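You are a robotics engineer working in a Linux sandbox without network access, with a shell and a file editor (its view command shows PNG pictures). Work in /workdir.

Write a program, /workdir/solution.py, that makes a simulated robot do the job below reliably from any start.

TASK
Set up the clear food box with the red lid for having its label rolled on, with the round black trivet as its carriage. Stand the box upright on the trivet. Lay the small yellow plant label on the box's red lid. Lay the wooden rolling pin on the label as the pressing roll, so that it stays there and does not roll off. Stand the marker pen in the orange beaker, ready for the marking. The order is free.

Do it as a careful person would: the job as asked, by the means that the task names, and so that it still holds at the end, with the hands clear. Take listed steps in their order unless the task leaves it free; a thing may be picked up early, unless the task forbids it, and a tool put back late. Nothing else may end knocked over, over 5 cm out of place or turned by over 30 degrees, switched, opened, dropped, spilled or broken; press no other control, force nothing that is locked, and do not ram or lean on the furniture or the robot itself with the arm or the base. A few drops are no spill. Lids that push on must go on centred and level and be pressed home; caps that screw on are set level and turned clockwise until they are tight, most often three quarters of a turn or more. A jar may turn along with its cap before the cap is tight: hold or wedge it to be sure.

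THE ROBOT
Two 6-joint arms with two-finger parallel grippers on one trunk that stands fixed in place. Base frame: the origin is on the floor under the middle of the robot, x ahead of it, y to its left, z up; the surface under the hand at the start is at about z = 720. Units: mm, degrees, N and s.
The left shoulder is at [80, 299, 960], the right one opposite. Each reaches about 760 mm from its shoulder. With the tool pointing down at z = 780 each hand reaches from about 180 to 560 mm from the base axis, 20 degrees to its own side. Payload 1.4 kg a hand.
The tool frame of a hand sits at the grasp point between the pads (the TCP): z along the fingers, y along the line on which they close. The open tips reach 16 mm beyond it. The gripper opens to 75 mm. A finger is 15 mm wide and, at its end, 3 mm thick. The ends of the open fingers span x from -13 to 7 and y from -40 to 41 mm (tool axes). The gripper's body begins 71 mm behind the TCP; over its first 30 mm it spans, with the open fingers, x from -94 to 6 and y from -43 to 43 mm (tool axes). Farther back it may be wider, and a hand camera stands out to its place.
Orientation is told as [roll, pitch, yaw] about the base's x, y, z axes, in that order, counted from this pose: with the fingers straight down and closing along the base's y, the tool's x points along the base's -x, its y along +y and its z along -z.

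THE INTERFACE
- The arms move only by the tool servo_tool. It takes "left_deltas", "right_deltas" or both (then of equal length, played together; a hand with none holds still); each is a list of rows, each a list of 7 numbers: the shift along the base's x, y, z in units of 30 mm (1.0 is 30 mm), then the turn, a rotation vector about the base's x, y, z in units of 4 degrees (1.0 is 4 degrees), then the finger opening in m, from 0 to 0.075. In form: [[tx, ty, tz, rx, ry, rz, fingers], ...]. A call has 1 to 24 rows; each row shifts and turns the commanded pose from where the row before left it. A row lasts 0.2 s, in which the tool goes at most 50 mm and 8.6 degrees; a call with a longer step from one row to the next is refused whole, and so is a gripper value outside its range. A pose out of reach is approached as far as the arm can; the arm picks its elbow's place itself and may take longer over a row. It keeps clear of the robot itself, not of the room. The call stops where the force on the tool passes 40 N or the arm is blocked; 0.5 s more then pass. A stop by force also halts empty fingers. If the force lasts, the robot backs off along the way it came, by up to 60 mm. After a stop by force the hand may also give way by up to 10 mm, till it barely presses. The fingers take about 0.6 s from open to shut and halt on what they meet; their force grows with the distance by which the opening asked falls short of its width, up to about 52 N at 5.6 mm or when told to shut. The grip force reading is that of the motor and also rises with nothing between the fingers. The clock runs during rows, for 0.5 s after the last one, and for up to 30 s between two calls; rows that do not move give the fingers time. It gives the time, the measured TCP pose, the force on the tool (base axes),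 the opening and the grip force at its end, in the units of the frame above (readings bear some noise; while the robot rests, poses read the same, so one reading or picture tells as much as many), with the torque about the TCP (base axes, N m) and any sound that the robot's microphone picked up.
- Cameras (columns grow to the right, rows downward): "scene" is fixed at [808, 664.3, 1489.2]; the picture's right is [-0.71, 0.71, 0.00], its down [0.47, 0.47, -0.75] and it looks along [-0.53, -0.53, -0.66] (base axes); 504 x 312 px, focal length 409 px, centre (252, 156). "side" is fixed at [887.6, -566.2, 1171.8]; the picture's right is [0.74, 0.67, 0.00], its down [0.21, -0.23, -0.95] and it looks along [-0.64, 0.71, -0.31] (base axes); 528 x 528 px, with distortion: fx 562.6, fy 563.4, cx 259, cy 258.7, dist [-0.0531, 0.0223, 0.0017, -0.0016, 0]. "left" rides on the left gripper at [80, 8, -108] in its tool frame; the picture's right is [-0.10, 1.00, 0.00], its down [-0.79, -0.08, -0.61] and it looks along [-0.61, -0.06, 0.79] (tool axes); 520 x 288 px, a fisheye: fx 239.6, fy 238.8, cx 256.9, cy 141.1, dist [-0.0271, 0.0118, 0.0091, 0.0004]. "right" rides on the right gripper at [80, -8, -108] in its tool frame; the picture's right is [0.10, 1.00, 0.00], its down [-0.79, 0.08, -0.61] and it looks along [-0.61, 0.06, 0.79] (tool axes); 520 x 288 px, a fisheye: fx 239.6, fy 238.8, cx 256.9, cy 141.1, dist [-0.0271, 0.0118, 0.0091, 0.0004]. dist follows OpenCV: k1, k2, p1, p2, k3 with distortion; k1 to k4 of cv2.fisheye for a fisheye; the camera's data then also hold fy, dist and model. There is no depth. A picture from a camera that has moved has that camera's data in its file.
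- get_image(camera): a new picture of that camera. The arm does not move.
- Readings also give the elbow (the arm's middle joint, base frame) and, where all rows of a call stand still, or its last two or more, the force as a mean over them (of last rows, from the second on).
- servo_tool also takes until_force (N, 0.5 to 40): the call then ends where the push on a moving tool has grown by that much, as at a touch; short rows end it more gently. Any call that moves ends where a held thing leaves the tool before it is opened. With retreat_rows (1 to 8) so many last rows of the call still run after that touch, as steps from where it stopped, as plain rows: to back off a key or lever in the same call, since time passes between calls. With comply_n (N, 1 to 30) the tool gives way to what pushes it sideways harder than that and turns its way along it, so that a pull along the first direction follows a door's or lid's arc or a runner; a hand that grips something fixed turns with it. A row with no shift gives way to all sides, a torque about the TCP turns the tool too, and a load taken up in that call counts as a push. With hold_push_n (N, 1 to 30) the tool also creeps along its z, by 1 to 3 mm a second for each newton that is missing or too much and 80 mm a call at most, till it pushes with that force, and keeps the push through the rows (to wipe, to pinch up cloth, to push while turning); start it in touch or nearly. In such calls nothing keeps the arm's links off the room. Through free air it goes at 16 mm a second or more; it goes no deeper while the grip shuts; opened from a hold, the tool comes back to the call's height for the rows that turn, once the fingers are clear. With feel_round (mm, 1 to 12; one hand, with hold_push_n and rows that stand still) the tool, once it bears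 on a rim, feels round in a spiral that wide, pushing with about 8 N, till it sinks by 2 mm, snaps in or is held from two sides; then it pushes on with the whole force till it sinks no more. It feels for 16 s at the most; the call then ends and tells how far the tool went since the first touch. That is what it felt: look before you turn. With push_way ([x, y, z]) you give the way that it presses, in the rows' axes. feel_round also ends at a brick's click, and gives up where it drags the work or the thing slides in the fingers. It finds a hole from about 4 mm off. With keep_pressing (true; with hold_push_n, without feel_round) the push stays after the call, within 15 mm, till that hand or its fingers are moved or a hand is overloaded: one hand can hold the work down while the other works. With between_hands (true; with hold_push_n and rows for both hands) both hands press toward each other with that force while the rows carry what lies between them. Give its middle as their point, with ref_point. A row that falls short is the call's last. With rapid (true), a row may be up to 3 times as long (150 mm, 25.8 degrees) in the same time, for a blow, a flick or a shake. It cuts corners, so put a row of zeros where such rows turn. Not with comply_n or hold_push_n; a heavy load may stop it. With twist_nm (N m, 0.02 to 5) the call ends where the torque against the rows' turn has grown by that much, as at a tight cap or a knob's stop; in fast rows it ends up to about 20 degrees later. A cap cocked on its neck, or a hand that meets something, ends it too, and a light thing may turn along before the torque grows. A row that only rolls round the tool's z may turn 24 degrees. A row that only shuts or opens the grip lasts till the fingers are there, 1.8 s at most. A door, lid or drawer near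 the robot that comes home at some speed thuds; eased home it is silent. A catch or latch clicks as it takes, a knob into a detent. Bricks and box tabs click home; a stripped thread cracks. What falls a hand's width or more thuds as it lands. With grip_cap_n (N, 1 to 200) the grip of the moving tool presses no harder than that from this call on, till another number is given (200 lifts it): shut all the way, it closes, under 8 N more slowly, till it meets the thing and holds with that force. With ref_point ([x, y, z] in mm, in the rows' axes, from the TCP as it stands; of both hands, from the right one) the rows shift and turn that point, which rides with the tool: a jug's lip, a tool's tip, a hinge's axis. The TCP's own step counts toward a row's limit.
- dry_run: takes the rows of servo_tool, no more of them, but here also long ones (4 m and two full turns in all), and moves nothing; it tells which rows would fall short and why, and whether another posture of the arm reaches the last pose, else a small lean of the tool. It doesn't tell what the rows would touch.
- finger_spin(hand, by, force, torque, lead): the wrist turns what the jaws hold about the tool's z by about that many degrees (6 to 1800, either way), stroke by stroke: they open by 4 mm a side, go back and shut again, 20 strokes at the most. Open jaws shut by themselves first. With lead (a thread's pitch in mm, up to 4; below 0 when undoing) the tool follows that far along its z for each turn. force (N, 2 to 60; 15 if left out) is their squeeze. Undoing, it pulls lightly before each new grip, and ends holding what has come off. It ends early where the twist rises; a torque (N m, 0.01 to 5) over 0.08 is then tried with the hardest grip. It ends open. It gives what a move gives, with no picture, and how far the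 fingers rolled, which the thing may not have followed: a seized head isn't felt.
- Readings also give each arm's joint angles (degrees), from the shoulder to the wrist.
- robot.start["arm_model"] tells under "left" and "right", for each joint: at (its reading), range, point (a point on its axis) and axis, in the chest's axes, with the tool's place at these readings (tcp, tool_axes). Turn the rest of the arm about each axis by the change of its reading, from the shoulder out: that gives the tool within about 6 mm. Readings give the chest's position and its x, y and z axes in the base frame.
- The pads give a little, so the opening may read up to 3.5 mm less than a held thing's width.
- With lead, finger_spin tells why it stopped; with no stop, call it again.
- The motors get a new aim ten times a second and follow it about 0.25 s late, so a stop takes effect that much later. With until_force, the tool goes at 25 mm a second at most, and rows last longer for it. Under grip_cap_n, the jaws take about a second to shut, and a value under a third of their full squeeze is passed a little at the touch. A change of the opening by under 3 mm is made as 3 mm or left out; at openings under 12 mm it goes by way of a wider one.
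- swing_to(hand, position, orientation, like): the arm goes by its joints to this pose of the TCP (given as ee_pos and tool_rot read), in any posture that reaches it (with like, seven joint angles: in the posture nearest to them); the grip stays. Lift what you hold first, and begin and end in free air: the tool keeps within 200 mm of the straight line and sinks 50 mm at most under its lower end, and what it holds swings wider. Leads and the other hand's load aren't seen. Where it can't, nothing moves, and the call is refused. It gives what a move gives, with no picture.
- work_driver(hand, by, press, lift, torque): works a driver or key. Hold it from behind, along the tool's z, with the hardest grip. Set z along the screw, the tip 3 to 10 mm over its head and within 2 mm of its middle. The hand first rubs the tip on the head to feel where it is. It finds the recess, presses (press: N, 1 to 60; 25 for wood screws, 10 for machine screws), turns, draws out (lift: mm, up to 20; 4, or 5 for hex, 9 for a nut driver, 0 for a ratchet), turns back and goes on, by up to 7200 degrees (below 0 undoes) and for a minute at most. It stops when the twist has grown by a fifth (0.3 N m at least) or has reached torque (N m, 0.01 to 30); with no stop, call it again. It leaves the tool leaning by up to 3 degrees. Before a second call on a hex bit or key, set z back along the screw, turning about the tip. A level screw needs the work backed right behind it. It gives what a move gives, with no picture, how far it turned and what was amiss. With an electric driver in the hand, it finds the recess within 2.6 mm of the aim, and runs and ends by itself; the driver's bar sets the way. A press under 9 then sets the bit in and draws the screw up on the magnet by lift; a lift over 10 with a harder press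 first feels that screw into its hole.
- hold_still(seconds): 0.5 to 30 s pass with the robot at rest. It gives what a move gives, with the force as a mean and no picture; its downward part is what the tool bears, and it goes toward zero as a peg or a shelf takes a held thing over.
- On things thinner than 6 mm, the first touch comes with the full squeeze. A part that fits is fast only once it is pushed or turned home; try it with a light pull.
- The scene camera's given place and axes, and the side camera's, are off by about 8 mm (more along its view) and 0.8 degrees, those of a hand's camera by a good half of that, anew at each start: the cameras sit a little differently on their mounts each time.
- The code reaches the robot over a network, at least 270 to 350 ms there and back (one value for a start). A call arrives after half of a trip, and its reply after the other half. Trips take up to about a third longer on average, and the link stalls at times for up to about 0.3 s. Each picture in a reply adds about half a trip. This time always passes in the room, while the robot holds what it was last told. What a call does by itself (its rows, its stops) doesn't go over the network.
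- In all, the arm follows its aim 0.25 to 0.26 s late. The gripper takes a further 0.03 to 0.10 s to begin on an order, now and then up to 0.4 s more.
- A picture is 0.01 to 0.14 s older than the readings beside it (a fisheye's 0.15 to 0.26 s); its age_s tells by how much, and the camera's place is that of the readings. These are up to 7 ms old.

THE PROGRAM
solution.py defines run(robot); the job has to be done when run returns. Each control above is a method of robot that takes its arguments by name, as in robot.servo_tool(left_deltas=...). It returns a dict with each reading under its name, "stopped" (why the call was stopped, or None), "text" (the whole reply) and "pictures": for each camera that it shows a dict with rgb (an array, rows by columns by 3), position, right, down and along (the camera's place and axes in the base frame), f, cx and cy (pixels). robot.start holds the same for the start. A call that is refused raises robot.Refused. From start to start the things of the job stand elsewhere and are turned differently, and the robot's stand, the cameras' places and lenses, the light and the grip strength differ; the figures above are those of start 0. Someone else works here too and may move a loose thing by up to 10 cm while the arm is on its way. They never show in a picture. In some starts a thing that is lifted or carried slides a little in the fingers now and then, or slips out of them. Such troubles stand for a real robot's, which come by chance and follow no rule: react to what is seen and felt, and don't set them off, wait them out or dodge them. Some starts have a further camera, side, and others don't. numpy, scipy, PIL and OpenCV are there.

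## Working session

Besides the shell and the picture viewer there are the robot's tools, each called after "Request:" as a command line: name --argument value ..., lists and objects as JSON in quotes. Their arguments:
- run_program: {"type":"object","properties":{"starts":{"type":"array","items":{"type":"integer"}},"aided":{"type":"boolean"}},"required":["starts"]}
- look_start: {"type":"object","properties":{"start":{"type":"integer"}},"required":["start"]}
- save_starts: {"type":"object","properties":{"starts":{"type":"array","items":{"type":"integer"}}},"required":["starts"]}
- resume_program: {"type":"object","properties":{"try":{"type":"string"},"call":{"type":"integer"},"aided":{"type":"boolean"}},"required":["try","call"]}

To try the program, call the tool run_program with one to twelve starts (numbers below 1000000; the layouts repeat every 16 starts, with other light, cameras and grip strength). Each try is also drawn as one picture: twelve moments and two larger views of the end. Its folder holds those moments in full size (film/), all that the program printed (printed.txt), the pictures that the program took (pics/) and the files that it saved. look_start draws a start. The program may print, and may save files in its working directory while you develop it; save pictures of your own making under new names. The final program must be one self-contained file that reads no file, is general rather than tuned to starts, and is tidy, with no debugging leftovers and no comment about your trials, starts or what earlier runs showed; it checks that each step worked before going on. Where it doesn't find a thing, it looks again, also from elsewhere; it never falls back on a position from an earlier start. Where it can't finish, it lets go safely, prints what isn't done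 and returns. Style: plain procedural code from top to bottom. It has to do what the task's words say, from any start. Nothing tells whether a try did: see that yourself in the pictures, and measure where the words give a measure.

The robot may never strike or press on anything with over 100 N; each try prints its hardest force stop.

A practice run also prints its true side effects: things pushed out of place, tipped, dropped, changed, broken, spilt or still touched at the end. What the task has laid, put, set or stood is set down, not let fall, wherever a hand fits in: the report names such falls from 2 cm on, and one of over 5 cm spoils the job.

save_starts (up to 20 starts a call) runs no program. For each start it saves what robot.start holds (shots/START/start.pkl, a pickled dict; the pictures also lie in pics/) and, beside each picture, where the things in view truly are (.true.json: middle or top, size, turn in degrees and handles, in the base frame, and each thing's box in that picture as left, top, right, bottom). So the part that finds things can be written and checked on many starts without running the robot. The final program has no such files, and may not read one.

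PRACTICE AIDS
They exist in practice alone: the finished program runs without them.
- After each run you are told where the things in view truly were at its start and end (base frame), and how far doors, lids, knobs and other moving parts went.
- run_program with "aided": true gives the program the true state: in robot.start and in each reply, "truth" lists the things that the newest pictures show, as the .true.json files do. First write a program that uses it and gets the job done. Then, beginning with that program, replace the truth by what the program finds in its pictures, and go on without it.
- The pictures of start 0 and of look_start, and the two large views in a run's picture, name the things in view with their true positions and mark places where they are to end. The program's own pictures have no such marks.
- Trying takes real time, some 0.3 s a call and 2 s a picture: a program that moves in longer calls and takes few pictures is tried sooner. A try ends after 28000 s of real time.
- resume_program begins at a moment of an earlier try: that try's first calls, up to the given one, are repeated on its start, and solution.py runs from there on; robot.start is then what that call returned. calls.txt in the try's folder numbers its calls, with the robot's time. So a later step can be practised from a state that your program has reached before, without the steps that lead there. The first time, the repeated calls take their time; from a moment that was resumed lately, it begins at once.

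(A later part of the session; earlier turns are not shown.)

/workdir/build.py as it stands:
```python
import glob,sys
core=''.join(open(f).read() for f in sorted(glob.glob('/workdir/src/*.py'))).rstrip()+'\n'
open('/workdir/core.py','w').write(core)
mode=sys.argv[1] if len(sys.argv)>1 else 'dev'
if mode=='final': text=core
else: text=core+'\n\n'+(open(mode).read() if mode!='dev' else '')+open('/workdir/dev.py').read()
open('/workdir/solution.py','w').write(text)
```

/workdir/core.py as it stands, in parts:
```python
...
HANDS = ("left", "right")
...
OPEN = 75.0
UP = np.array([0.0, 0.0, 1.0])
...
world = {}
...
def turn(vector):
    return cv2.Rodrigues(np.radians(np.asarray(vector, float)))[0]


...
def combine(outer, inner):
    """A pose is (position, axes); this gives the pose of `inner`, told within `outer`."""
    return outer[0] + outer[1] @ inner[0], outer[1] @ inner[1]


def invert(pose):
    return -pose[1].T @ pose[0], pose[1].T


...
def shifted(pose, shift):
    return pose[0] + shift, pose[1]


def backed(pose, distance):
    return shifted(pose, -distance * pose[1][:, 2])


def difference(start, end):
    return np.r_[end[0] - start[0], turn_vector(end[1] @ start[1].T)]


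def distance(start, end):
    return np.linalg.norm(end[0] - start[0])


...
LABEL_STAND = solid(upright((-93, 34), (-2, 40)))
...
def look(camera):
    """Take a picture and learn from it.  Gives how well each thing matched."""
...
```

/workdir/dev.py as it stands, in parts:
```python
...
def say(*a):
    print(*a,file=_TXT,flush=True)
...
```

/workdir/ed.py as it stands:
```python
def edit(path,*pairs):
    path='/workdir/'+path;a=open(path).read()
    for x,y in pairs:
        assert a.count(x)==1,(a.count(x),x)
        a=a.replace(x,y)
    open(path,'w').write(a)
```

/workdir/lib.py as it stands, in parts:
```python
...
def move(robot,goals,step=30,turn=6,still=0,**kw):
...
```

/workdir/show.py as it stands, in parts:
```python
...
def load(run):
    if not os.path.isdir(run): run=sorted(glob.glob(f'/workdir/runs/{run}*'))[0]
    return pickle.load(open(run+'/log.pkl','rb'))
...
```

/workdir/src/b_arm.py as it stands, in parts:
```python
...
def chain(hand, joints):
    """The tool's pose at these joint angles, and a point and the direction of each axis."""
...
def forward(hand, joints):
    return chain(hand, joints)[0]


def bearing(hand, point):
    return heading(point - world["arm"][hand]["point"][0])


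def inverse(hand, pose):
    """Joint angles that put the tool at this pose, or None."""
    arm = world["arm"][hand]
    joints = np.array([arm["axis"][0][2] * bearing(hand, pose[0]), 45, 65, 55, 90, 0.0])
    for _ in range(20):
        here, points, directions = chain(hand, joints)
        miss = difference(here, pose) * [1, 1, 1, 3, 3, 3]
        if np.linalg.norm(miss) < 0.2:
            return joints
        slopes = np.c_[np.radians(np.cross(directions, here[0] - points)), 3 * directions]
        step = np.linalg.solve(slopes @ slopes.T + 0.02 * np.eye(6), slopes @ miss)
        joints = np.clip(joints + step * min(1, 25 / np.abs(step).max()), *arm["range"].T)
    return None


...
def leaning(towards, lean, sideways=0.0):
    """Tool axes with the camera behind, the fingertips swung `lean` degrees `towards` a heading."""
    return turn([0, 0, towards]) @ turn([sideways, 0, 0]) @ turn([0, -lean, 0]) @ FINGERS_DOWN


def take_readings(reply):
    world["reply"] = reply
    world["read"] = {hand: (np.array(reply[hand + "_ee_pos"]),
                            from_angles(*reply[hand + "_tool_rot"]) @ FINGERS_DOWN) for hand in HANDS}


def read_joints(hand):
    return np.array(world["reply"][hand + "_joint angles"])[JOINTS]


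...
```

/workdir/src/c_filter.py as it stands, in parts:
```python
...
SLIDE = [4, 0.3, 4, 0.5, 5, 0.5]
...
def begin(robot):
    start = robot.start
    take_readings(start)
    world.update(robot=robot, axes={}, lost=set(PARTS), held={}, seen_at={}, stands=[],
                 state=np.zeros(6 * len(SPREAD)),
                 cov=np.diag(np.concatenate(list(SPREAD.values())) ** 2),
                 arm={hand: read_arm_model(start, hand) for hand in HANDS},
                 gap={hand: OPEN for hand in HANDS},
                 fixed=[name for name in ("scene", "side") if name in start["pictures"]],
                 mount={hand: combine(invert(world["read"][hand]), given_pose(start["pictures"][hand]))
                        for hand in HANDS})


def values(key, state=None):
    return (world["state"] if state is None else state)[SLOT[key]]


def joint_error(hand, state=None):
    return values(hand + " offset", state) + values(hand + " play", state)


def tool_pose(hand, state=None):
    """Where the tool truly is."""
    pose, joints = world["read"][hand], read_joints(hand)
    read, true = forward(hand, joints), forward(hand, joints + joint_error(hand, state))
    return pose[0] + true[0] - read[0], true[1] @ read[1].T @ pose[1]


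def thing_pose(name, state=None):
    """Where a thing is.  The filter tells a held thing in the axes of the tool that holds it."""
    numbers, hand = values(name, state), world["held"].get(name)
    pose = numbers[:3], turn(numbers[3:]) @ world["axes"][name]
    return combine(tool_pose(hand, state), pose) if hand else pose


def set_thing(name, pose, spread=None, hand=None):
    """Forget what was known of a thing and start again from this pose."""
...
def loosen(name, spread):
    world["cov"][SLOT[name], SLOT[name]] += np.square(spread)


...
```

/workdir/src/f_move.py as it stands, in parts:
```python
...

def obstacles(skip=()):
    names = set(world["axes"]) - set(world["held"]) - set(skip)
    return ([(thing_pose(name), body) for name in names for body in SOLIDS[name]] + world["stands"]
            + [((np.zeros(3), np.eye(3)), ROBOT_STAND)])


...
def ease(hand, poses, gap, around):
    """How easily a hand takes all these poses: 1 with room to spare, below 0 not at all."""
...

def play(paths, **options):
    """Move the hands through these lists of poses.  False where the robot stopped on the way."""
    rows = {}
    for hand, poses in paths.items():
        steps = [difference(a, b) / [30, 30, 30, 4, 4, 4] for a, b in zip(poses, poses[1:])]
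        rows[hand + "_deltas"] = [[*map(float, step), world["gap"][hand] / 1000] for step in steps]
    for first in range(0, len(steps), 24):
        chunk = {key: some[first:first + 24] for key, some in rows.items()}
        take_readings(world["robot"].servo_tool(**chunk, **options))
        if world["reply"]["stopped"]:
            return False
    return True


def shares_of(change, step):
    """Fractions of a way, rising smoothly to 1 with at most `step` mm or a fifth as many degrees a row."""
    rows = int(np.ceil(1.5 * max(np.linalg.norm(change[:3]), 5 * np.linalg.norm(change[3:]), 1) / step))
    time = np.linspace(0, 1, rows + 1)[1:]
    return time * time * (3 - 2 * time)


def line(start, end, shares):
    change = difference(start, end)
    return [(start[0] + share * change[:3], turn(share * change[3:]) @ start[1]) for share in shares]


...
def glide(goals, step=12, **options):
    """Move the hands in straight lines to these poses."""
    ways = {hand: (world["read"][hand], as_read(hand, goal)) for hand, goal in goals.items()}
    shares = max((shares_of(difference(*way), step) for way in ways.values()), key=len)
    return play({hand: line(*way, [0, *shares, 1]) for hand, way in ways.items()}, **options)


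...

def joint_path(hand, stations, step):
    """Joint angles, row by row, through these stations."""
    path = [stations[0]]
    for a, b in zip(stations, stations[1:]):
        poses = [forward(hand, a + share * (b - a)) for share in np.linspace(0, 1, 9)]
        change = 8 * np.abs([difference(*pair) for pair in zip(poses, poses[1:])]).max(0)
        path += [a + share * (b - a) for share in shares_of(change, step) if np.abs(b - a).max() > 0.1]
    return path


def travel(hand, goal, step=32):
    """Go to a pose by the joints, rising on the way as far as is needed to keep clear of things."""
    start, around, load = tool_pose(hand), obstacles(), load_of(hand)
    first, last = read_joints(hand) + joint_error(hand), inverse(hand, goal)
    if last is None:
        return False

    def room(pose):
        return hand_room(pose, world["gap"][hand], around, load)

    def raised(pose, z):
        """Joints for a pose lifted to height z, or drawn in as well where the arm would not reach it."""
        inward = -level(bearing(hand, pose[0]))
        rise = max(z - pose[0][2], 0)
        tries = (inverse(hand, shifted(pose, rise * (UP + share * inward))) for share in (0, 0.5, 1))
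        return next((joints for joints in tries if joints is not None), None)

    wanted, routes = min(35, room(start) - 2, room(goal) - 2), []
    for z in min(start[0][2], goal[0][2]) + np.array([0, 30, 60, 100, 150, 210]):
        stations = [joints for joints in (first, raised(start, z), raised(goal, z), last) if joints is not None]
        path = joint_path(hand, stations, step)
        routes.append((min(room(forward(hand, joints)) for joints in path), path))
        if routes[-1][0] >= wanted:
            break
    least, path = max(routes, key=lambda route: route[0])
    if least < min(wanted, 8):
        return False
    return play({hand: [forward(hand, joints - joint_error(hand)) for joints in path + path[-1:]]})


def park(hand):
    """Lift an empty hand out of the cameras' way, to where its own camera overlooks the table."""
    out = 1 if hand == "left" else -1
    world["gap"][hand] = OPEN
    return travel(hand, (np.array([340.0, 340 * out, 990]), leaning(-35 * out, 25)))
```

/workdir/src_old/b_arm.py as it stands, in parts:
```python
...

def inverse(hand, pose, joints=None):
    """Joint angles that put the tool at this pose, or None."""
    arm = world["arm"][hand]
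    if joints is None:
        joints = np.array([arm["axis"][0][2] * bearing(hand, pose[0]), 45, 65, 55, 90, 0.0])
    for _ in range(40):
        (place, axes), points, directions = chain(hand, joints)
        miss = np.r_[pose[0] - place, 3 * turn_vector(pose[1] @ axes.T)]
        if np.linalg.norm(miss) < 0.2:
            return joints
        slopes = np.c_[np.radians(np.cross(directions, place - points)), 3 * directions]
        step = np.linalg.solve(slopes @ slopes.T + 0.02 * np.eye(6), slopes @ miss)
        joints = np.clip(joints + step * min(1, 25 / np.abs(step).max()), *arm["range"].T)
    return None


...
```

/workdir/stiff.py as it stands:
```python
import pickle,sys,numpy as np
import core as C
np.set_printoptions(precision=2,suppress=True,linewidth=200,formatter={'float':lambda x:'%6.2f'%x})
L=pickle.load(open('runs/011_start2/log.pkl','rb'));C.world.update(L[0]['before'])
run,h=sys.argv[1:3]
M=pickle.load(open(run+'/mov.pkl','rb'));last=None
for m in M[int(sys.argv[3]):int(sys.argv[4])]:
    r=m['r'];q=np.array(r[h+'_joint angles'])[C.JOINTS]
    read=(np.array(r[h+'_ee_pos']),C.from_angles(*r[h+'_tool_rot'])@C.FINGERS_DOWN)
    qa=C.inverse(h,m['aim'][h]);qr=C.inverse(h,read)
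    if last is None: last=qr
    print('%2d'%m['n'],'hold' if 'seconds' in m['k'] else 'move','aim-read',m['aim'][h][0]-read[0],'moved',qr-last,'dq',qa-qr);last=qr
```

```bash
cd /workdir && python3 - <<'E'
from ed import edit
edit('src/b_arm.py',
('''def inverse(hand, pose):
    """Joint angles that put the tool at this pose, or None."""
    arm = world["arm"][hand]
    joints = np.array([arm["axis"][0][2] * bearing(hand, pose[0]), 45, 65, 55, 90, 0.0])
''','''def inverse(hand, pose, joints=None):
    """Joint angles that put the tool at this pose, or None."""
    arm = world["arm"][hand]
    if joints is None:
        joints = np.array([arm["axis"][0][2] * bearing(hand, pose[0]), 45, 65, 55, 90, 0.0])
'''),("np.linalg.norm(miss) < 0.2","np.linalg.norm(miss) < 0.05"))
edit('src/c_filter.py',
('''                 gap={hand: OPEN for hand in HANDS},
''','''                 gap=dict.fromkeys(HANDS, OPEN), lead=dict.fromkeys(HANDS, np.zeros(6)),
                 force=dict.fromkeys(HANDS, np.zeros(3)),
'''),
('''def thing_pose(name''','''def true_joints(hand):
    joints = read_joints(hand) + joint_error(hand)
    finer = inverse(hand, tool_pose(hand), joints)
    return joints if finer is None else finer


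def thing_pose(name'''))
s=open('src/f_move.py').read()
a=s.index('def play(');b=s.index('def shares_of')
s=s[:a]+'''def aim(hand, joints, lead, force):
    """The pose to command so that the soft arm stands at these joints and exerts this force."""
    pose, points, axes = chain(hand, joints)
    bend = np.cross(axes, pose[0] - points) @ force / STIFFNESS
    return forward(hand, joints - joint_error(hand) + lead + bend)


def play(paths, forces=None, **options):
    """Move the hands through these lists of joint angles, while their forces change to the given ones.

    False where the robot stopped on the way.
    """
    rows = {}
    for hand, path in paths.items():
        old, aims = world["force"][hand], []
        world["force"][hand] = forces[hand] if forces else old
        for before, joints, force in zip(path[:1] + path, path + path[-1:],
                                         np.linspace(old, world["force"][hand], len(path) + 1)):
            world["lead"][hand] = np.clip(world["lead"][hand] + 6 * (joints - before), -FRICTION, FRICTION)
            aims.append(aim(hand, joints, world["lead"][hand], force))
        steps = [difference(a, b) / [30, 30, 30, 4, 4, 4] for a, b in zip(aims, aims[1:])]
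        rows[hand + "_deltas"] = [[*map(float, step), world["gap"][hand] / 1000] for step in steps]
    for first in range(0, len(steps), 24):
        chunk = {key: some[first:first + 24] for key, some in rows.items()}
        take_readings(world["robot"].servo_tool(**chunk, **options))
        if world["reply"]["stopped"]:
            for hand in paths:
                world["lead"][hand], world["force"][hand] = np.zeros(6), np.zeros(3)
            return False
    for hand, path in paths.items():
        world["lead"][hand] = np.clip(world["lead"][hand] + path[-1] - true_joints(hand), -FRICTION, FRICTION)
    return True


'''+s[b:]
a=s.index('def line(');b=s.index('def joint_path')
s=s[:a]+'''def glide(goals, step=10):
    """Move the hands in straight lines to these poses."""
    changes = {hand: difference(tool_pose(hand), goal) for hand, goal in goals.items()}
    shares = max((shares_of(change, step) for change in changes.values()), key=len)
    paths = {hand: [true_joints(hand)] for hand in goals}
    for (hand, change), share in itertools.product(changes.items(), shares):
        place, axes = tool_pose(hand)
        joints = inverse(hand, (place + share * change[:3], turn(share * change[3:]) @ axes), paths[hand][-1])
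        if joints is None:
            return False
        paths[hand].append(joints)
    return play(paths)


def settle(goals):
    """Take out what the soft joints left of a move."""
    for _ in range(3):
        if max(distance(tool_pose(hand), goal) for hand, goal in goals.items()) < 1.5 or not glide(goals, 4):
            break


def exert(forces):
    return play({hand: [true_joints(hand)] * 8 for hand in forces}, forces)


def grip(hand, gap, **options):
    world["gap"][hand] = gap
    return play({hand: [true_joints(hand)] * 6}, **options)


'''+s[b:]
s=s.replace("first, last = read_joints(hand) + joint_error(hand), inverse","first, last = true_joints(hand), inverse")
s=s.replace("return play({hand: [forward(hand, joints - joint_error(hand)) for joints in path + path[-1:]]})","return play({hand: path})")
s=s.replace('''moving

def obstacles''','''moving

# For each joint: the torque (N mm) that bends it by a degree, and the degrees by which it trails its aim.
STIFFNESS = np.array([1400, 1400, 1400, 175, 175, 175])
FRICTION = np.array([0.19, 0.66, 0.52, 0.42, 0.35, 0.33])


def obstacles''')
open('src/f_move.py','w').write(s)
E
cat > x_box.py <<'E'
def box_holds(hand):
    out = 1 if hand == "left" else -1
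    box = thing_pose("box")
    end = np.sign(box[1][1, 0]) * out
    for lean in (0,15,30,45):
        for sideways in (24,):
            axes = leaning(90*np.sign(box[1][1, 0])*-1, lean, -out*sideways)
            yield np.array([end*89,0,-6]) - axes @ [-3,0,9], axes, (lean,sideways)

def run(robot):
    begin(robot)
    for hand in HANDS: park(hand)
    for camera in world["fixed"] + list(HANDS): look(camera)
    world["stands"].append((thing_pose("label"), LABEL_STAND))
    box = thing_pose("box")
    goal = (thing_pose("trivet")[0] + [0, 0, 9 + 59.5], box[1])
    holds = {}
    for hand in HANDS:
        around = obstacles(["box"])
        rated = [(ease(hand, [backed(combine(p, h[:2]),b) for p,b in ((box,0),(box,100), (shifted(box, 35 * UP),0), (shifted(goal, 17 * UP),0), (goal,0))], 0, around), h) for h in box_holds(hand)]
        say(hand, [(round(float(w), 2), h[2]) for w, h in rated])
        holds[hand] = max(rated, key=lambda r: r[0]-.002*r[1][2][1])[1][:2]
    def at(hand, out, back):
        box = thing_pose("box")
        pose = combine(box, holds[hand])
        return backed(shifted(pose, out * box[1][:, 0] * np.sign(holds[hand][0][0])), back)
    def miss(goals): say('   miss',[difference(tool_pose(h),g) for h,g in goals.items()])
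    for hand in HANDS:
        world["gap"][hand] = 0
        g=at(hand, 10, 100);say(travel(hand, g));miss({hand:g})
        look(hand)
    look("scene")
    goals={hand: at(hand, 10, 35) for hand in HANDS};glide(goals);miss(goals)
    for hand in HANDS: look(hand)
    goals = {hand: at(hand, 5, 0) for hand in HANDS}
    glide(goals,step=8);miss(goals); settle(goals);miss(goals)
    for hand in HANDS: look(hand)
    goals = {hand: at(hand, 0, 0) for hand in HANDS}
    glide(goals,step=4);miss(goals)
    exert({hand: -5 * box[1][:, 0] * np.sign(holds[hand][0][0])+0.4*UP for hand in HANDS});miss(goals)
    loosen("box",[3,3,1,1,1,2])
    for camera in list(HANDS): look(camera)
    box = thing_pose("box")
    rel={hand: combine(invert(box),tool_pose(hand)) for hand in HANDS}
    say([rel[h][0]-holds[h][0] for h in HANDS])
    set_thing("box",thing_pose("box"),[3]*6,"right")
    SLIDE[:]=[2,1,2,2,2,2]
    def bring(pose,step): 
        goals={hand: combine(pose,rel[hand]) for hand in HANDS};glide(goals,step=step);miss(goals)
        for camera in list(HANDS)[::-1]: look(camera)
        say('box',difference(pose,thing_pose("box")),_T['box'][2],[combine(invert(thing_pose("box")),tool_pose(h))[0]-rel[h][0] for h in HANDS])
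    bring(shifted(box,45*UP),8)
    bring((thing_pose("trivet")[0]+(68.5+25)*UP,box[1]),15)
    bring((thing_pose("trivet")[0]+(68.5-2)*UP,box[1]),4)
    goals={hand:tool_pose(hand) for hand in HANDS}
    exert(dict.fromkeys(HANDS,np.zeros(3)));miss(goals)
    set_thing("box",(np.r_[thing_pose("box")[0][:2],thing_pose("trivet")[0][2]+68.5],box[1]),[4,4,.5,.2,.2,4])
    goals={hand: shifted(tool_pose(hand), 12 * box[1][:, 0] * np.sign(holds[hand][0][0])) for hand in HANDS}
    glide(goals,step=5) or glide(goals,step=5);miss(goals)
    glide({hand: backed(tool_pose(hand), 80) for hand in HANDS})
    for camera in world["fixed"] + list(HANDS): look(camera)
E
python3 build.py x_box.py
```

```text
(no output)
```

Request:
run_program --starts '[2,11]' --aided true

```text
start 2: the program ran to its end; ended at 95 s after 58 calls; force stops 0; side effects: none; picture: runs/013_start2/film.png
truly, at the start (base frame, mm): food box middle [490.0, -192.0, 750.0], turned -90.0 degrees; trivet middle [500.0, -12.0, 729.0], turned -90.0 degrees; plant label middle [600.0, 148.0, 813.0], turned -90.0 degrees; lid middle [490.0, -192.0, 779.0], turned -90.0 degrees; rolling pin middle [350.0, -2.0, 748.0], turned -90.0 degrees; marker pen middle [477.0, 216.0, 729.0], turned -138.0 degrees; orange beaker middle [514.0, 380.0, 778.0], turned -119.0 degrees; tumbler middle [600.0, 148.0, 766.0], turned -90.0 degrees
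truly, at the end (base frame, mm): food box middle [504.0, -12.0, 768.0], turned -90.0 degrees; trivet middle [500.0, -12.0, 729.0], turned -90.0 degrees; plant label middle [600.0, 148.0, 813.0], turned -90.0 degrees; lid middle [504.0, -12.0, 797.0], turned -90.0 degrees; rolling pin middle [350.0, -2.0, 748.0], turned -90.0 degrees; marker pen middle [477.0, 216.0, 729.0], turned -138.0 degrees; orange beaker middle [514.0, 380.0, 778.0], turned -119.0 degrees; tumbler middle [600.0, 148.0, 766.0], turned -90.0 degrees; hand scoop middle [715.0, -187.0, 741.0], turned -4.0 degrees; kitchen scale tare button middle [714.0, -57.0, 739.0], slid to -0.0 (shut 0.0, open 2.0); measuring jug middle [700.0, -353.0, 792.0], turned -110.0 degrees; plastic canister middle [813.0, 247.0, 819.0], turned -87.0 degrees; kitchen scale middle [800.0, -2.0, 729.0], turned -90.0 degrees; blue canister cap middle [809.0, 323.0, 907.0], turned -87.0 degrees
truly, parts that move: kitchen scale tare button slides from 0 (shut) to 2 (open) mm: -0 at the start, -0 to -0 on the way, -0 at the end

start 11: the program ran to its end; ended at 92 s after 59 calls; force stops 0; side effects: none; picture: runs/013_start11/film.png
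truly, at the start (base frame, mm): food box middle [473.0, -290.0, 750.0], turned -90.0 degrees; trivet middle [483.0, -110.0, 729.0], turned -90.0 degrees; plant label middle [583.0, 50.0, 813.0], turned -90.0 degrees; lid middle [473.0, -290.0, 779.0], turned -90.0 degrees; rolling pin middle [333.0, -100.0, 748.0], turned -90.0 degrees; marker pen middle [407.0, 88.0, 729.0], turned -111.0 degrees; orange beaker middle [438.0, 268.0, 778.0], turned -154.0 degrees
truly, at the end (base frame, mm): food box middle [482.0, -308.0, 750.0], turned -90.0 degrees; trivet middle [483.0, -110.0, 729.0], turned -90.0 degrees; plant label middle [583.0, 50.0, 813.0], turned -90.0 degrees; lid middle [482.0, -308.0, 779.0], turned -90.0 degrees; rolling pin middle [333.0, -100.0, 748.0], turned -90.0 degrees; marker pen middle [407.0, 88.0, 729.0], turned -111.0 degrees; orange beaker middle [438.0, 268.0, 778.0], turned -154.0 degrees; tumbler middle [583.0, 50.0, 766.0], turned -90.0 degrees; hand scoop middle [698.0, -285.0, 741.0], turned -4.0 degrees; kitchen scale tare button middle [697.0, -155.0, 739.0], slid to -0.0 (shut 0.0, open 2.0); measuring jug middle [683.0, -450.0, 792.0], turned -110.0 degrees; plastic canister middle [795.0, 150.0, 819.0], turned -87.0 degrees; kitchen scale middle [783.0, -100.0, 729.0], turned -90.0 degrees; blue canister cap middle [791.0, 226.0, 907.0], turned -87.0 degrees
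truly, parts that move: kitchen scale tare button slides from 0 (shut) to 2 (open) mm: -0 at the start, -0 to -0 on the way, -0 at the end
```

```bash
cd /workdir && for s in 2 11; do sed -n '7,$p' runs/013_start$s/dev.txt | cut -c1-200 | grep -v "look s"; done
```

```text
left [(-9.0, (0, 24)), (0.75, (15, 24)), (0.69, (30, 24)), (-0.64, (45, 24))]
right [(0.43, (0, 24)), (1.0, (15, 24)), (1.0, (30, 24)), (0.07, (45, 24))]
#9 t=26 travel  24 l [458.1 -35.  890.8] F[-5.1  3.3 -0.7] gap 0.0 g45  
#10 t=27 travel  4 l [454.3 -52.1 885.1] F[-6.6  5.3 -0.9] gap 0.0 g46  
True
   miss [array([-0.9,  1. , -0.2, -0.1,  0.4,  0.1])]
#12 look left 0.5s box:0.94[-10  3  1] trivet:0.91[-10  3 -1] label:0.99[-9 5 0]
#13 t=32 travel  11 r [ 465.5 -333.4  876.1] F[-4.7  2.7  0.2] gap 0.0 g45  
True
   miss [array([-2.1,  1.6, -0.8,  0.2,  0.5,  0. ])]
#15 look right 1.2s box:0.75[-10  4  1] trivet:0.64[-10  4 -1] beaker:1.00[-10  8 -1] label:0.68[-9 6 0] pen:0.74[-9 6 0]
#17 t=38 glide  12 l [464.8 -84.9 828.2] F[-4.8  3.7  0.1] gap 0.0 g45 | r [ 478.3 -311.4  815.8] F[ 1.4 -1.4  1.8] gap 0.0 g45  
   miss [array([-0.2,  0.2, -1.2, -0. ,  0.2,  0.1]), array([ 0.1,  0. ,  1.2, -0.1,  0. , -0.2])]
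#19 look left 0.5s box:0.93[-10  5  1] trivet:0.84[-9 4 -1] label:0.94[-9 6 0]
#21 look right 0.9s box:0.80[-10  5  1] trivet:0.65[-9 4 -1] beaker:0.86[-10  9  0] label:0.30[-9 6 0] pen:0.67[-9 7 0]
#22 t=44 glide  9 l [ 474.7 -106.   797. ] F[-5.2  5.5  1. ] gap 0.0 g45 | r [ 485.7 -292.3  783.5] F[-1.3 -0.1  0.5] gap 0.0 g45  
   miss [array([-2.9,  1.9, -0.2,  0.4,  0.6, -0.1]), array([ 1.5,  0.4,  0.7,  0.2, -0.2,  0.2])]
#23 t=46 glide<settle  3 l [ 468.6 -102.9  791.6] F[ 0.4 -0.5 -1.1] gap 0.0 g45 | r [ 486.9 -292.5  784.3] F[-4.3  0.3  1.3] gap 0.0 g45  
#24 t=48 glide<settle  4 l [ 472.4 -103.9  797.3] F[ 4.8 -3.2 -0.7] gap 0.0 g45 | r [ 487.6 -291.5  784.4] F[-0.3 -0.2  0.5] gap 0.0 g45  
   miss [array([-0.5, -0.1, -0.7,  0. , -0.1, -0. ]), array([-0.4, -0.4, -0.2, -0.2, -0.1, -0.2])]
#26 look left 0.4s box:0.98[-10  5  1] trivet:0.74[-9 5 -1]
#28 look right 1.1s box:0.68[-11  5  1] trivet:0.42[-9 4 -1] beaker:0.68[-10  9  0] pen:0.72[-9 7 0]
#29 t=52 glide  3 l [ 474.3 -107.1  799.9] F[-3.3  4.4  0.4] gap 0.0 g45 | r [ 486.2 -286.8  781.6] F[ 4.  -1.2 -2. ] gap 0.0 g45  
   miss [array([-2.2, -0.7, -2.6,  0. ,  0.3, -0.2]), array([ 0.8, -0.3,  2.4,  0.1, -0.4,  0.3])]
#30 t=55 exert  8 l [ 473.6 -110.8  800.1] F[-3.4  7.   1.5] gap 0.0 g45 | r [ 484.  -283.8  780.9] F[ 2.7 -4.9 -1.8] gap 0.0 g44  
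   miss [array([-1.6,  3. , -2.8,  0.4,  0.3, -0.1]), array([ 3. , -3.2,  3. , -0.2, -0.6, -0.1])]
#32 look left 0.4s box:0.98[-11  4  0] trivet:0.76[-10  5 -1]
#34 look right 1.1s box:0.74[-12  4  0] trivet:0.53[-10  4 -1] beaker:0.83[-10  9  0] pen:0.71[-9 7 0]
[array([-0.6, -2.9,  3.6]), array([ 1.5,  2.3, -4.8])]
#35 t=61 glide<bring  10 l [ 472.1 -110.4  838.8] F[ 0.3  3.7 -2.5] gap 0.0 g45 | r [ 483.1 -283.3  824.2] F[ 0.4 -4.3 -2.6] gap 0.0 g45  
   miss [array([ 0.3,  0.2,  6.8, -0.1, -0.1, -0. ]), array([ 0.7,  0.1,  1.2, -0. , -0.5,  0. ])]
#37 look right 0.6s box:0.88[-12  3  0] trivet:0.44[-10  4 -1] beaker:0.97[-10  9  0] pen:0.78[-9 7 0]
#39 look left 0.6s box:0.94[-11  4  0] trivet:0.87[-10  4 -1] label:0.97[-9 6 0]
box [-0.8 -0.3 -5.6 -1.8  0.6 -0. ] 2 [array([0.5, 0.7, 1. ]), array([0. , 0.5, 0.4])]
#40 t=69 glide<bring  20 l [488.   71.5 839.6] F[ 4.8  2.4 -0.8] gap 0.0 g45 | r [500.5 -97.9 831.3] F[-4.2 -6.4  0. ] gap 0.0 g45  
   miss [array([ 3.2,  0.1,  0.4, -0.1, -0.6,  0.1]), array([-5.4, -1.3, -6.4, -0.5,  1.6, -0.3])]
#42 look right 1.0s box:0.84[-11  4 -1] trivet:0.26[-11  3 -1] beaker:0.99[-12  8  0] label:0.79[-11  5  0] pen:0.61[-10  6  0]
#44 look left 1.0s box:0.97[-12  4 -1] trivet:0.43[-11  3 -1] label:0.83[-11  5  0] pen:0.70[-10  6  0]
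box [ 2.6 -1.1  2.4 -2.  -1.1  2.6] 2 [array([0.7, 1.6, 1.7]), array([-1.4,  1.4,  1.3])]
#45 t=77 glide<bring  15 l [489.7  72.6 816. ] F[-1.3  4.1  1.8] gap 0.0 g45 | r [495.  -96.4 799.7] F[-0.4 -5.1  2.8] gap 0.0 g45  
   miss [array([ 0.6, -1.5, -3.6,  0. ,  0. , -0.1]), array([-1.3,  1.1, -2.4,  0.3,  0.4,  0.2])]
#47 look right 1.4s box:0.92[-13  3 -2] trivet:0.27[-11  4 -1] beaker:0.91[-11  9  0] label:0.66[-10  6  0] pen:0.51[-10  6  0]
#49 look left 1.0s box:0.97[-12  4 -1] trivet:0.44[-11  4 -1] label:0.29[-10  6  0] pen:0.63[-10  6  0]
box [ 2.3  0.5  2.2  0.8 -1.1  0. ] 0 [array([1.6, 1.7, 1.5]), array([-1.2,  1.4,  0.8])]
#50 t=84 exert  8 l [490.5  76.  811.8] F[-2.  -0.4  1.1] gap 0.0 g45 | r [493.2 -97.6 794.6] F[0.6 0.3 0.7] gap 0.0 g45  
   miss [array([-0.7, -3.1,  4.2, -0.4,  0.2, -0.2]), array([ 2. ,  1.6,  4.8,  0.2, -0.5,  0.2])]
#51 t=85 glide  5 l [491.1  88.6 808.2] F[ 4.8 -2.4 -1.4] gap 0.0 g45 | r [ 490.3 -111.2  789. ] F[ 3.7  1.4 -1.4] gap 0.0 g45  
   miss [array([-0.3, -0.4,  3.4, -0. , -0.1, -0.1]), array([ 3.3,  1.4,  5.3,  0.5, -0.7,  0.2])]
#52 t=89 glide  14 l [469.7 120.6 877.7] F[ 3.8 -1.9 -0.9] gap 0.0 g45 | r [ 468.8 -143.3  855.7] F[ 3.5  0.7 -1.7] gap 0.0 g45  
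#56 look left 1.0s box:0.92[-13  5  0] trivet:0.32[-12  4 -1] beaker:0.50[-11  7  0] label:0.65[-11  5  0] pen:0.70[-11  6  0]
#58 look right 1.0s box:0.82[-13  4  0] trivet:0.45[-12  4 -1] beaker:1.00[-11  8  0] label:0.76[-11  5  0] pen:0.62[-11  6  0]
cpu 26.729166277
left [(-9.0, (0, 24)), (-9.0, (15, 24)), (0.7, (30, 24)), (-0.63, (45, 24))]
right [(-9.0, (0, 24)), (1.0, (15, 24)), (1.0, (30, 24)), (0.09, (45, 24))]
#9 t=25 travel  24 l [457.  -36.2 906.7] F[-5.8  6.3 -0.7] gap 0.0 g43  
#10 t=28 travel  11 l [ 408.9 -164.1  873.4] F[-4.1  4.9 -0.5] gap 0.0 g43  
True
   miss [array([-0.7,  1.5, -0.6,  0.2,  0.2,  0.1])]
#12 look left 0.5s box:0.90[-1 3 1] trivet:0.94[-1 3 -1] label:0.92[-2 4 0]
#13 t=32 travel  13 r [ 443.4 -420.7  856.4] F[-4.3  3.4  0.2] gap 0.0 g40  
True
   miss [array([-0.9, -1.2, -0.7,  0.2,  0.5, -0.1])]
#15 look right 1.0s box:0.86[3 4 1] trivet:0.89[ 2 4 -1] beaker:0.68[-2 7 -1] label:0.53[0 6 0] pen:0.95[1 6 0]
#17 t=38 glide  11 l [ 440.5 -188.8  821.6] F[-4.5  4.7  0. ] gap 0.0 g43 | r [ 460.2 -402.8  805.7] F[0.5 0.  1.7] gap 0.0 g40  
   miss [array([ 0.8,  0.8, -1.1,  0. ,  0.1,  0.4]), array([-1.2,  2.2,  0.7, -0.1,  0.2,  0.3])]
#19 look left 0.4s box:0.81[3 4 1] trivet:0.81[ 3 4 -1] label:0.85[0 6 0]
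#21 look right 0.9s box:0.83[3 4 1] trivet:0.80[ 3 4 -1] beaker:0.54[-2 7 -1] label:0.74[1 6 0] pen:0.85[1 6 0]
#22 t=44 glide  9 l [ 463.3 -203.5  794. ] F[ 0.  -1.4  0.5] gap 0.0 g43 | r [ 468.6 -381.7  773.2] F[-0.4  0.   1.2] gap 0.0 g40  
   miss [array([-1.8, -0.1, -1.5, -0.1,  0.1,  0.2]), array([-0. ,  0.3,  2.3, -0.2, -0.3,  0.4])]
#23 t=45 glide<settle  3 l [ 461.5 -204.   792.7] F[ 1.7 -1.6 -0.3] gap 0.0 g43 | r [ 466.4 -381.2  772.3] F[ 4.5 -2.1 -1.1] gap 0.0 g40  
#24 t=46 glide<settle  3 l [ 462.3 -202.2  789.2] F[ 3.9 -6.  -0.4] gap 0.0 g43 | r [ 467.4 -381.5  774.1] F[ 2.3 -0.9 -3.1] gap 0.0 g40  
#25 t=48 glide<settle  3 l [ 460.  -202.   789.7] F[-6.2  7.8  0.5] gap 0.0 g43 | r [ 470.  -381.9  776.5] F[ 4.9 -3.4 -1.2] gap 0.0 g40  
   miss [array([ 1.5, -1.6,  2.7, -0.4,  0. ,  0. ]), array([-1.4,  0.5, -1. ,  0.2,  0.4, -0.1])]
#27 look left 0.7s box:0.78[3 4 1] trivet:0.84[ 2 5 -1] label:0.54[0 6 0]
#29 look right 0.5s box:0.78[3 4 1] trivet:0.61[ 3 5 -1] beaker:0.45[-2 8 -1] pen:0.79[1 6 0]
#30 t=53 glide  5 l [ 463.1 -209.   798.5] F[-0.9  2.6  1.6] gap 0.0 g43 | r [ 469.6 -378.8  776.6] F[ 4.1 -3.4 -1.7] gap 0.0 g40  
   miss [array([-3.6, -0.9, -5.5, -0. ,  0.8, -0.4]), array([-0.4,  1.8, -0.8,  0.1,  0.2,  0.4])]
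#31 t=55 exert  8 l [ 462.6 -211.4  798.1] F[-5.4 11.7  0.4] gap 0.0 g43 | r [ 468.5 -376.5  777.4] F[ 0.9 -5.7 -2.1] gap 0.0 g40  
   miss [array([-3.2,  1.5, -5.1,  0. ,  0.8, -0.6]), array([ 0.7, -0.5, -1.6, -0.2,  0.3,  0.3])]
#33 look left 0.7s box:0.82[3 4 0] trivet:0.75[ 3 5 -1] label:0.50[0 6 0]
#35 look right 0.8s box:0.84[3 4 0] trivet:0.71[ 3 5 -1] beaker:0.41[-2 8 -1] pen:0.73[1 6 0]
[array([ 2.1, -3.2,  5.7]), array([-0.3, -1. ,  0.5])]
#36 t=62 glide<bring  10 l [ 459.5 -205.9  823.5] F[ 0.5 -0.1  0. ] gap 0.0 g43 | r [ 468.3 -379.4  824. ] F[-0.3 -0.5  0. ] gap 0.0 g40 STOP stopped in row 10 (left hand): the arm was blocked (hand o
      text: ['stops so far: 1']
   miss [array([ 3.2, -5.6, 19.9, -2.2, -1.2,  0.2]), array([ 1. ,  2.9, -1.7,  0.8,  0. ,  0.3])]
#38 look right 0.5s box:0.18[-6 20 48] trivet:0.57[ 3 5 -1] beaker:0.65[-2 8 -1] pen:0.93[1 6 0]
#40 look left 0.5s box:0.19[-6 20 48] trivet:0.80[ 3 5 -1] label:0.77[0 7 0]
box [-0.7 -0.9  1.8 -0.3  0.  -0.2] 0 [array([  5. ,   3.6, -20.1]), array([-0., -0.,  0.])]
#41 t=69 glide<bring  20 l [477.  -27.8 839.4] F[ 3.6 -2.2 -1.4] gap 0.0 g44 | r [ 479.3 -192.7  818. ] F[-3.7 -1.3  0.8] gap 0.0 g40  
      text: ['stops so far: 1']
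   miss [array([-0.1,  2.9, -1. ,  1. , -0.1,  0.1]), array([ 0.3, -3.5, -0.7, -1. , -0.1,  0.3])]
#43 look right 0.6s box:0.02[ 3 209 44] trivet:0.50[ 3 6 -1] beaker:1.00[-2 8 -1] label:0.89[0 7 0] pen:0.68[2 6 0]
#45 look left 0.5s box:0.05[ 3 209 44] trivet:0.21[ 3 6 -1] label:0.98[1 7 0]
box [-1.2  5.2  0.9  1.   0.4  0. ] 0 [array([-9.5, -0.7, -1.1]), array([-0., -0., -0.])]
#46 t=75 glide<bring  12 l [479.8 -25.  814.5] F[-0.1 -0.4  2.3] gap 0.0 g43 | r [ 479.4 -196.8  791.9] F[1.1 0.3 1.8] gap 0.0 g40  
      text: ['stops so far: 1']
   miss [array([-1.8,  1.7, -2.7,  0.9,  0.4,  0.3]), array([ 1.8, -0.6, -0.6, -0.2, -0.4,  0.4])]
#48 look right 1.2s box:0.01[ 3 206 16] trivet:0.47[ 3 6 -1] beaker:0.74[-2 8 -1] label:0.63[1 7 0] pen:0.69[2 6 0]
#50 look left 0.4s box:0.03[ 2 206 16] trivet:0.20[ 3 6 -1]
box [-1.7  2.7  0.1  0.2  0.4 -0.2] 0 [array([-3.7, -4.2,  3.7]), array([-0., -0., -0.])]
#51 t=81 exert  8 l [479.5 -24.3 814. ] F[-0.1 -0.5  2.1] gap 0.0 g43 | r [ 479.1 -196.9  791.6] F[-0.   0.2  1.7] gap 0.0 g40  
      text: ['stops so far: 1']
   miss [array([-0.1, -0.2,  0.7, -0.1, -0. , -0. ]), array([ 0.5,  0.8, -0.3,  0. , -0.1,  0.1])]
#52 t=83 glide  5 l [481.3 -14.8 810.8] F[ 2.9 -3.3 -1.4] gap 0.0 g43 | r [ 475.4 -209.3  789.2] F[-3.8  0.7  0.3] gap 0.0 g40  
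      text: ['stops so far: 1']
   miss [array([-1.6,  2.5,  3.1,  0. ,  0.3, -0.1]), array([ 3.7,  0.4,  2.5, -0. , -0.5, -0.3])]
#53 t=86 glide  14 l [440.5  12.6 874.7] F[ 3.8 -3.1 -1.4] gap 0.0 g43 | r [ 455.9 -240.9  860.3] F[ 0.3  0.6 -2.6] gap 0.0 g40  
      text: ['stops so far: 1']
#57 look left 0.6s box:0.94[5 4 0] trivet:0.80[ 3 5 -1] label:0.98[1 7 0] pen:0.46[2 6 0]
#59 look right 0.6s box:0.82[5 4 0] trivet:0.87[ 3 5 -1] beaker:1.00[-2 8 -1] label:0.91[1 7 0] pen:0.85[2 6 0]
cpu 23.658180233
```

```bash
cd /workdir && grep STOP runs/013_start11/dev.txt | cut -c150-; python3 stiff.py runs/013_start11 left 5 16; python3 - <<'E'
import pickle
M=pickle.load(open('/workdir/runs/013_start11/mov.pkl','rb'))
for m in M:
    if m['n'] in (31,36): print(m['r']['text']); print([[round(x,2) for x in r] for r in m['k']['left_deltas']])
E
```

```text
 in row 10 (left hand): the arm was blocked (hand on something outside); the commanded pose is now the measured one 
17 move aim-read [  1.44   2.23  -5.81] moved [  0.00   0.00   0.00   0.00   0.00   0.00] dq [ -0.28   0.84  -0.65   0.55  -0.18  -0.01]
22 move aim-read [ -0.70   2.18  -8.14] moved [ -0.80  10.56 -14.38   3.99  -0.20  -0.43] dq [ -0.13   0.79  -0.07   0.05  -0.20   0.05]
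23 move aim-read [  0.12  -1.22   2.79] moved [  0.19  -0.02   0.27  -0.08   0.17   0.29] dq [  0.06  -0.50   0.67  -0.68   0.08   0.42]
24 move aim-read [  1.20  -1.05   6.09] moved [ -0.23  -0.10   1.09  -1.03  -0.22   0.35] dq [ -0.07  -0.63   0.18  -0.13  -0.16   0.21]
25 move aim-read [  3.28  -3.73  11.59] moved [  0.25  -0.35   0.43   0.13   0.36  -0.30] dq [  0.04  -0.44  -1.23   0.54   0.19  -0.14]
30 move aim-read [ -2.89  -2.74  -6.68] moved [  0.40   1.02  -3.66   1.88   0.89   0.31] dq [  0.28   1.25  -1.20   0.48  -0.20   0.52]
31 move aim-read [ -9.39 -33.89  20.10] moved [  0.21   0.56  -0.99   0.41   0.20   0.30] dq [  1.51   0.05  -1.06  -4.84  -3.43   1.40]
36 move aim-read [  0.00   0.00   0.00] moved [  0.01  -1.05  -5.00   8.37   0.34  -0.36] dq [  0.00   0.00   0.00   0.00   0.00   0.00]
41 move aim-read [  0.48   3.97   1.76] moved [-16.43 -31.36  56.77 -29.39 -11.01 -12.11] dq [ -0.14  -0.61   0.48   0.10   0.60  -0.80]
46 move aim-read [ -2.49   6.43 -11.96] moved [ -0.35   2.97   1.64  -4.94   0.11  -0.63] dq [  0.05   0.94   0.42   0.21   1.34  -0.79]
51 move aim-read [ -2.19   5.73 -11.46] moved [ -0.05  -0.01   0.08   0.07  -0.01   0.01] dq [  0.10   0.95   0.34   0.15   1.35  -0.81]
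clock: 55.1
left_ee_pos: [462.6, -211.4, 798.1]
left_tool_rot: [-29.8, -29.7, 13.5]
left_ft_force: [-5.4, 11.7, 0.4]
left_ft_torque: [-0.01, -0.07, 0.03]
left_finger_gap: 0.0
left_grip_force: 43.1
left_joint angles: [51.4, 69.5, 0.0, 45.9, 24.6, 100.3, 53.1]
left_elbow: [227.1, 91.1, 1052.9]
right_ee_pos: [468.5, -376.5, 777.4]
right_tool_rot: [23.0, -11.6, -5.3]
right_ft_force: [0.9, -5.7, -2.1]
right_ft_torque: [0.0, -0.04, 0.02]
right_finger_gap: 0.0
right_grip_force: 39.8
right_joint angles: [-19.0, 47.5, 0.0, 86.9, 40.0, 65.0, -14.8]
right_elbow: [263.0, -369.9, 1138.2]
left joints allow a turn about the tool's z of: [170.0, -60.0]
right joints allow a turn about the tool's z of: [130.0, -100.0]
chest position: [-0.2, -0.1, 959.9]
chest axes: [[1.0, 0.0, 0.0], [0.0, 1.0, 0.0], [0.0, 0.0, 1.0]]
[[-0.02, -0.14, 0.1, -0.22, -0.05, -0.08, 0.0], [-0.03, -0.14, 0.11, -0.22, -0.05, -0.08, 0.0], [-0.03, -0.14, 0.11, -0.22, -0.05, -0.08, 0.0], [-0.03, -0.14, 0.11, -0.22, -0.05, -0.08, 0.0], [-0.03, -0.14, 0.11, -0.22, -0.05, -0.08, 0.0], [-0.03, -0.14, 0.11, -0.22, -0.05, -0.08, 0.0], [-0.03, -0.14, 0.11, -0.22, -0.05, -0.09, 0.0], [-0.03, -0.14, 0.12, -0.22, -0.05, -0.09, 0.0]]
clock: 61.7
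left_ee_pos: [459.5, -205.9, 823.5]
left_tool_rot: [-27.1, -29.1, 12.1]
left_ft_force: [0.5, -0.1, 0.0]
left_ft_torque: [0.13, 0.02, -0.01]
left_finger_gap: 0.0
left_grip_force: 43.2
left_joint angles: [51.4, 68.4, 0.0, 40.9, 33.0, 100.6, 52.6]
left_elbow: [225.8, 93.1, 1057.1]
right_ee_pos: [468.3, -379.4, 824.0]
right_tool_rot: [22.1, -11.7, -5.3]
right_ft_force: [-0.3, -0.5, 0.0]
right_ft_torque: [-0.11, -0.03, 0.02]
right_finger_gap: 0.0
right_grip_force: 39.8
right_joint angles: [-19.0, 42.4, 0.0, 84.1, 47.6, 65.8, -14.7]
right_elbow: [247.0, -365.1, 1155.1]
left joints allow a turn about the tool's z of: [30.0, -60.0]
right joints allow a turn about the tool's z of: [140.0, -100.0]
chest position: [-0.2, -0.1, 959.9]
chest axes: [[1.0, 0.0, 0.0], [0.0, 1.0, 0.0], [0.0, 0.0, 1.0]]
stops so far: 1
stopped in row 10 (left hand): the arm was blocked (hand on something outside); the commanded pose is now the measured one
[[0.04, -0.06, 0.42, -0.16, -0.12, -0.0, 0.0], [0.03, -0.04, 0.25, -0.09, -0.07, -0.0, 0.0], [-0.01, 0.01, 0.19, 0.01, 0.0, 0.0, 0.0], [-0.01, 0.01, 0.23, 0.01, 0.0, -0.0, 0.0], [-0.01, 0.01, 0.24, 0.01, 0.01, -0.0, 0.0], [-0.01, 0.01, 0.23, 0.01, 0.01, -0.0, 0.0], [-0.01, 0.01, 0.19, 0.01, 0.0, 0.0, 0.0], [-0.01, 0.01, 0.13, 0.0, 0.0, -0.0, 0.0], [-0.0, 0.0, 0.05, 0.0, 0.0, 0.0, 0.0], [0.0, 0.0, 0.0, 0.0, 0.0, 0.0, 0.0]]
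```

View /workdir/runs/013_start11/film.png

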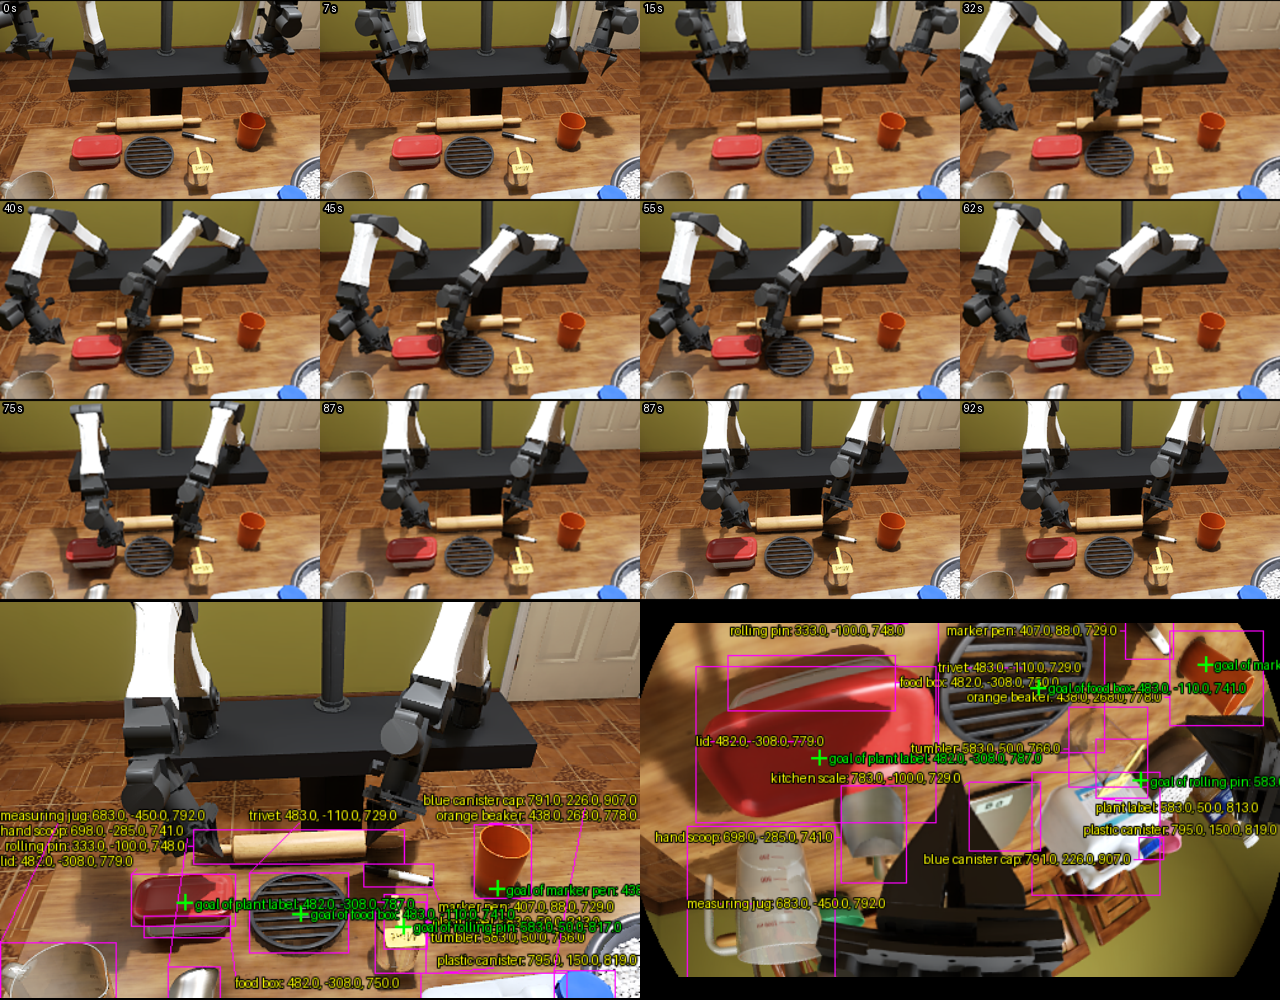

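```bash
cd /workdir && cat > x_fric.py <<'E'
def run(robot):
    begin(robot)
    for hand in HANDS: park(hand)
    travel("left",(np.array([460.,-205,900]),leaning(0,30,-24)))
    def step(v,rows=2,h="left"):
        r=[[*(np.array(v)/30/rows),0,0,0,0.0]]*rows+[[0,0,0,0,0,0,0.0]]
        take_readings(robot.servo_tool(**{h+"_deltas":r}))
        return world["reply"]["stopped"]
    step(-50*UP,8)
    for k in range(5): step(10*UP)
    for k in range(5): step(-10*UP)
    for k in range(5): step(10*UP)
    park("left")
    world["gap"]["right"]=0
    travel("right",(np.array([340.,-400,800]),leaning(0,0,0)))
    step(-60*UP,10,"right")
    for k in range(12):
        if step(-8*UP,2,"right"): break
    step(60*UP,10,"right")
E
python3 build.py x_fric.py
```

```text
(no output)
```

Request:
run_program --starts '[2,11]' --aided true

```text
start 2: the program ran to its end; ended at 54 s after 31 calls; force stops 1, the hardest at 41 N; side effects: none; picture: runs/014_start2/film.png
truly, at the start (base frame, mm): food box middle [490.0, -192.0, 750.0], turned -90.0 degrees; trivet middle [500.0, -12.0, 729.0], turned -90.0 degrees; plant label middle [600.0, 148.0, 813.0], turned -90.0 degrees; lid middle [490.0, -192.0, 779.0], turned -90.0 degrees; rolling pin middle [350.0, -2.0, 748.0], turned -90.0 degrees; marker pen middle [477.0, 216.0, 729.0], turned -138.0 degrees; orange beaker middle [514.0, 380.0, 778.0], turned -119.0 degrees; tumbler middle [600.0, 148.0, 766.0], turned -90.0 degrees
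truly, at the end (base frame, mm): food box middle [490.0, -192.0, 750.0], turned -90.0 degrees; trivet middle [500.0, -12.0, 729.0], turned -90.0 degrees; plant label middle [600.0, 148.0, 813.0], turned -90.0 degrees; lid middle [490.0, -192.0, 779.0], turned -90.0 degrees; rolling pin middle [350.0, -2.0, 748.0], turned -90.0 degrees; marker pen middle [477.0, 216.0, 729.0], turned -138.0 degrees; orange beaker middle [514.0, 380.0, 778.0], turned -119.0 degrees; measuring jug middle [700.0, -353.0, 792.0], turned -110.0 degrees; tumbler middle [600.0, 148.0, 766.0], turned -90.0 degrees; hand scoop middle [715.0, -187.0, 741.0], turned -4.0 degrees

start 11: the program ran to its end; ended at 51 s after 29 calls; force stops 1, the hardest at 41 N; side effects: none; picture: runs/014_start11/film.png
truly, at the start (base frame, mm): food box middle [473.0, -290.0, 750.0], turned -90.0 degrees; trivet middle [483.0, -110.0, 729.0], turned -90.0 degrees; plant label middle [583.0, 50.0, 813.0], turned -90.0 degrees; lid middle [473.0, -290.0, 779.0], turned -90.0 degrees; rolling pin middle [333.0, -100.0, 748.0], turned -90.0 degrees; marker pen middle [407.0, 88.0, 729.0], turned -111.0 degrees; orange beaker middle [438.0, 268.0, 778.0], turned -154.0 degrees
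truly, at the end (base frame, mm): food box middle [473.0, -290.0, 750.0], turned -90.0 degrees; trivet middle [483.0, -110.0, 729.0], turned -90.0 degrees; plant label middle [583.0, 50.0, 813.0], turned -90.0 degrees; lid middle [473.0, -290.0, 779.0], turned -90.0 degrees; rolling pin middle [333.0, -100.0, 748.0], turned -90.0 degrees; marker pen middle [407.0, 88.0, 729.0], turned -111.0 degrees; orange beaker middle [438.0, 268.0, 778.0], turned -154.0 degrees; measuring jug middle [683.0, -450.0, 792.0], turned -110.0 degrees; hand scoop middle [698.0, -285.0, 741.0], turned -4.0 degrees; kitchen scale tare button middle [697.0, -155.0, 739.0], slid to -0.0 (shut 0.0, open 2.0); tumbler middle [583.0, 50.0, 766.0], turned -90.0 degrees
truly, parts that move: kitchen scale tare button slides from 0 (shut) to 2 (open) mm: -0 at the start, -0 to -0 on the way, -0 at the end
```

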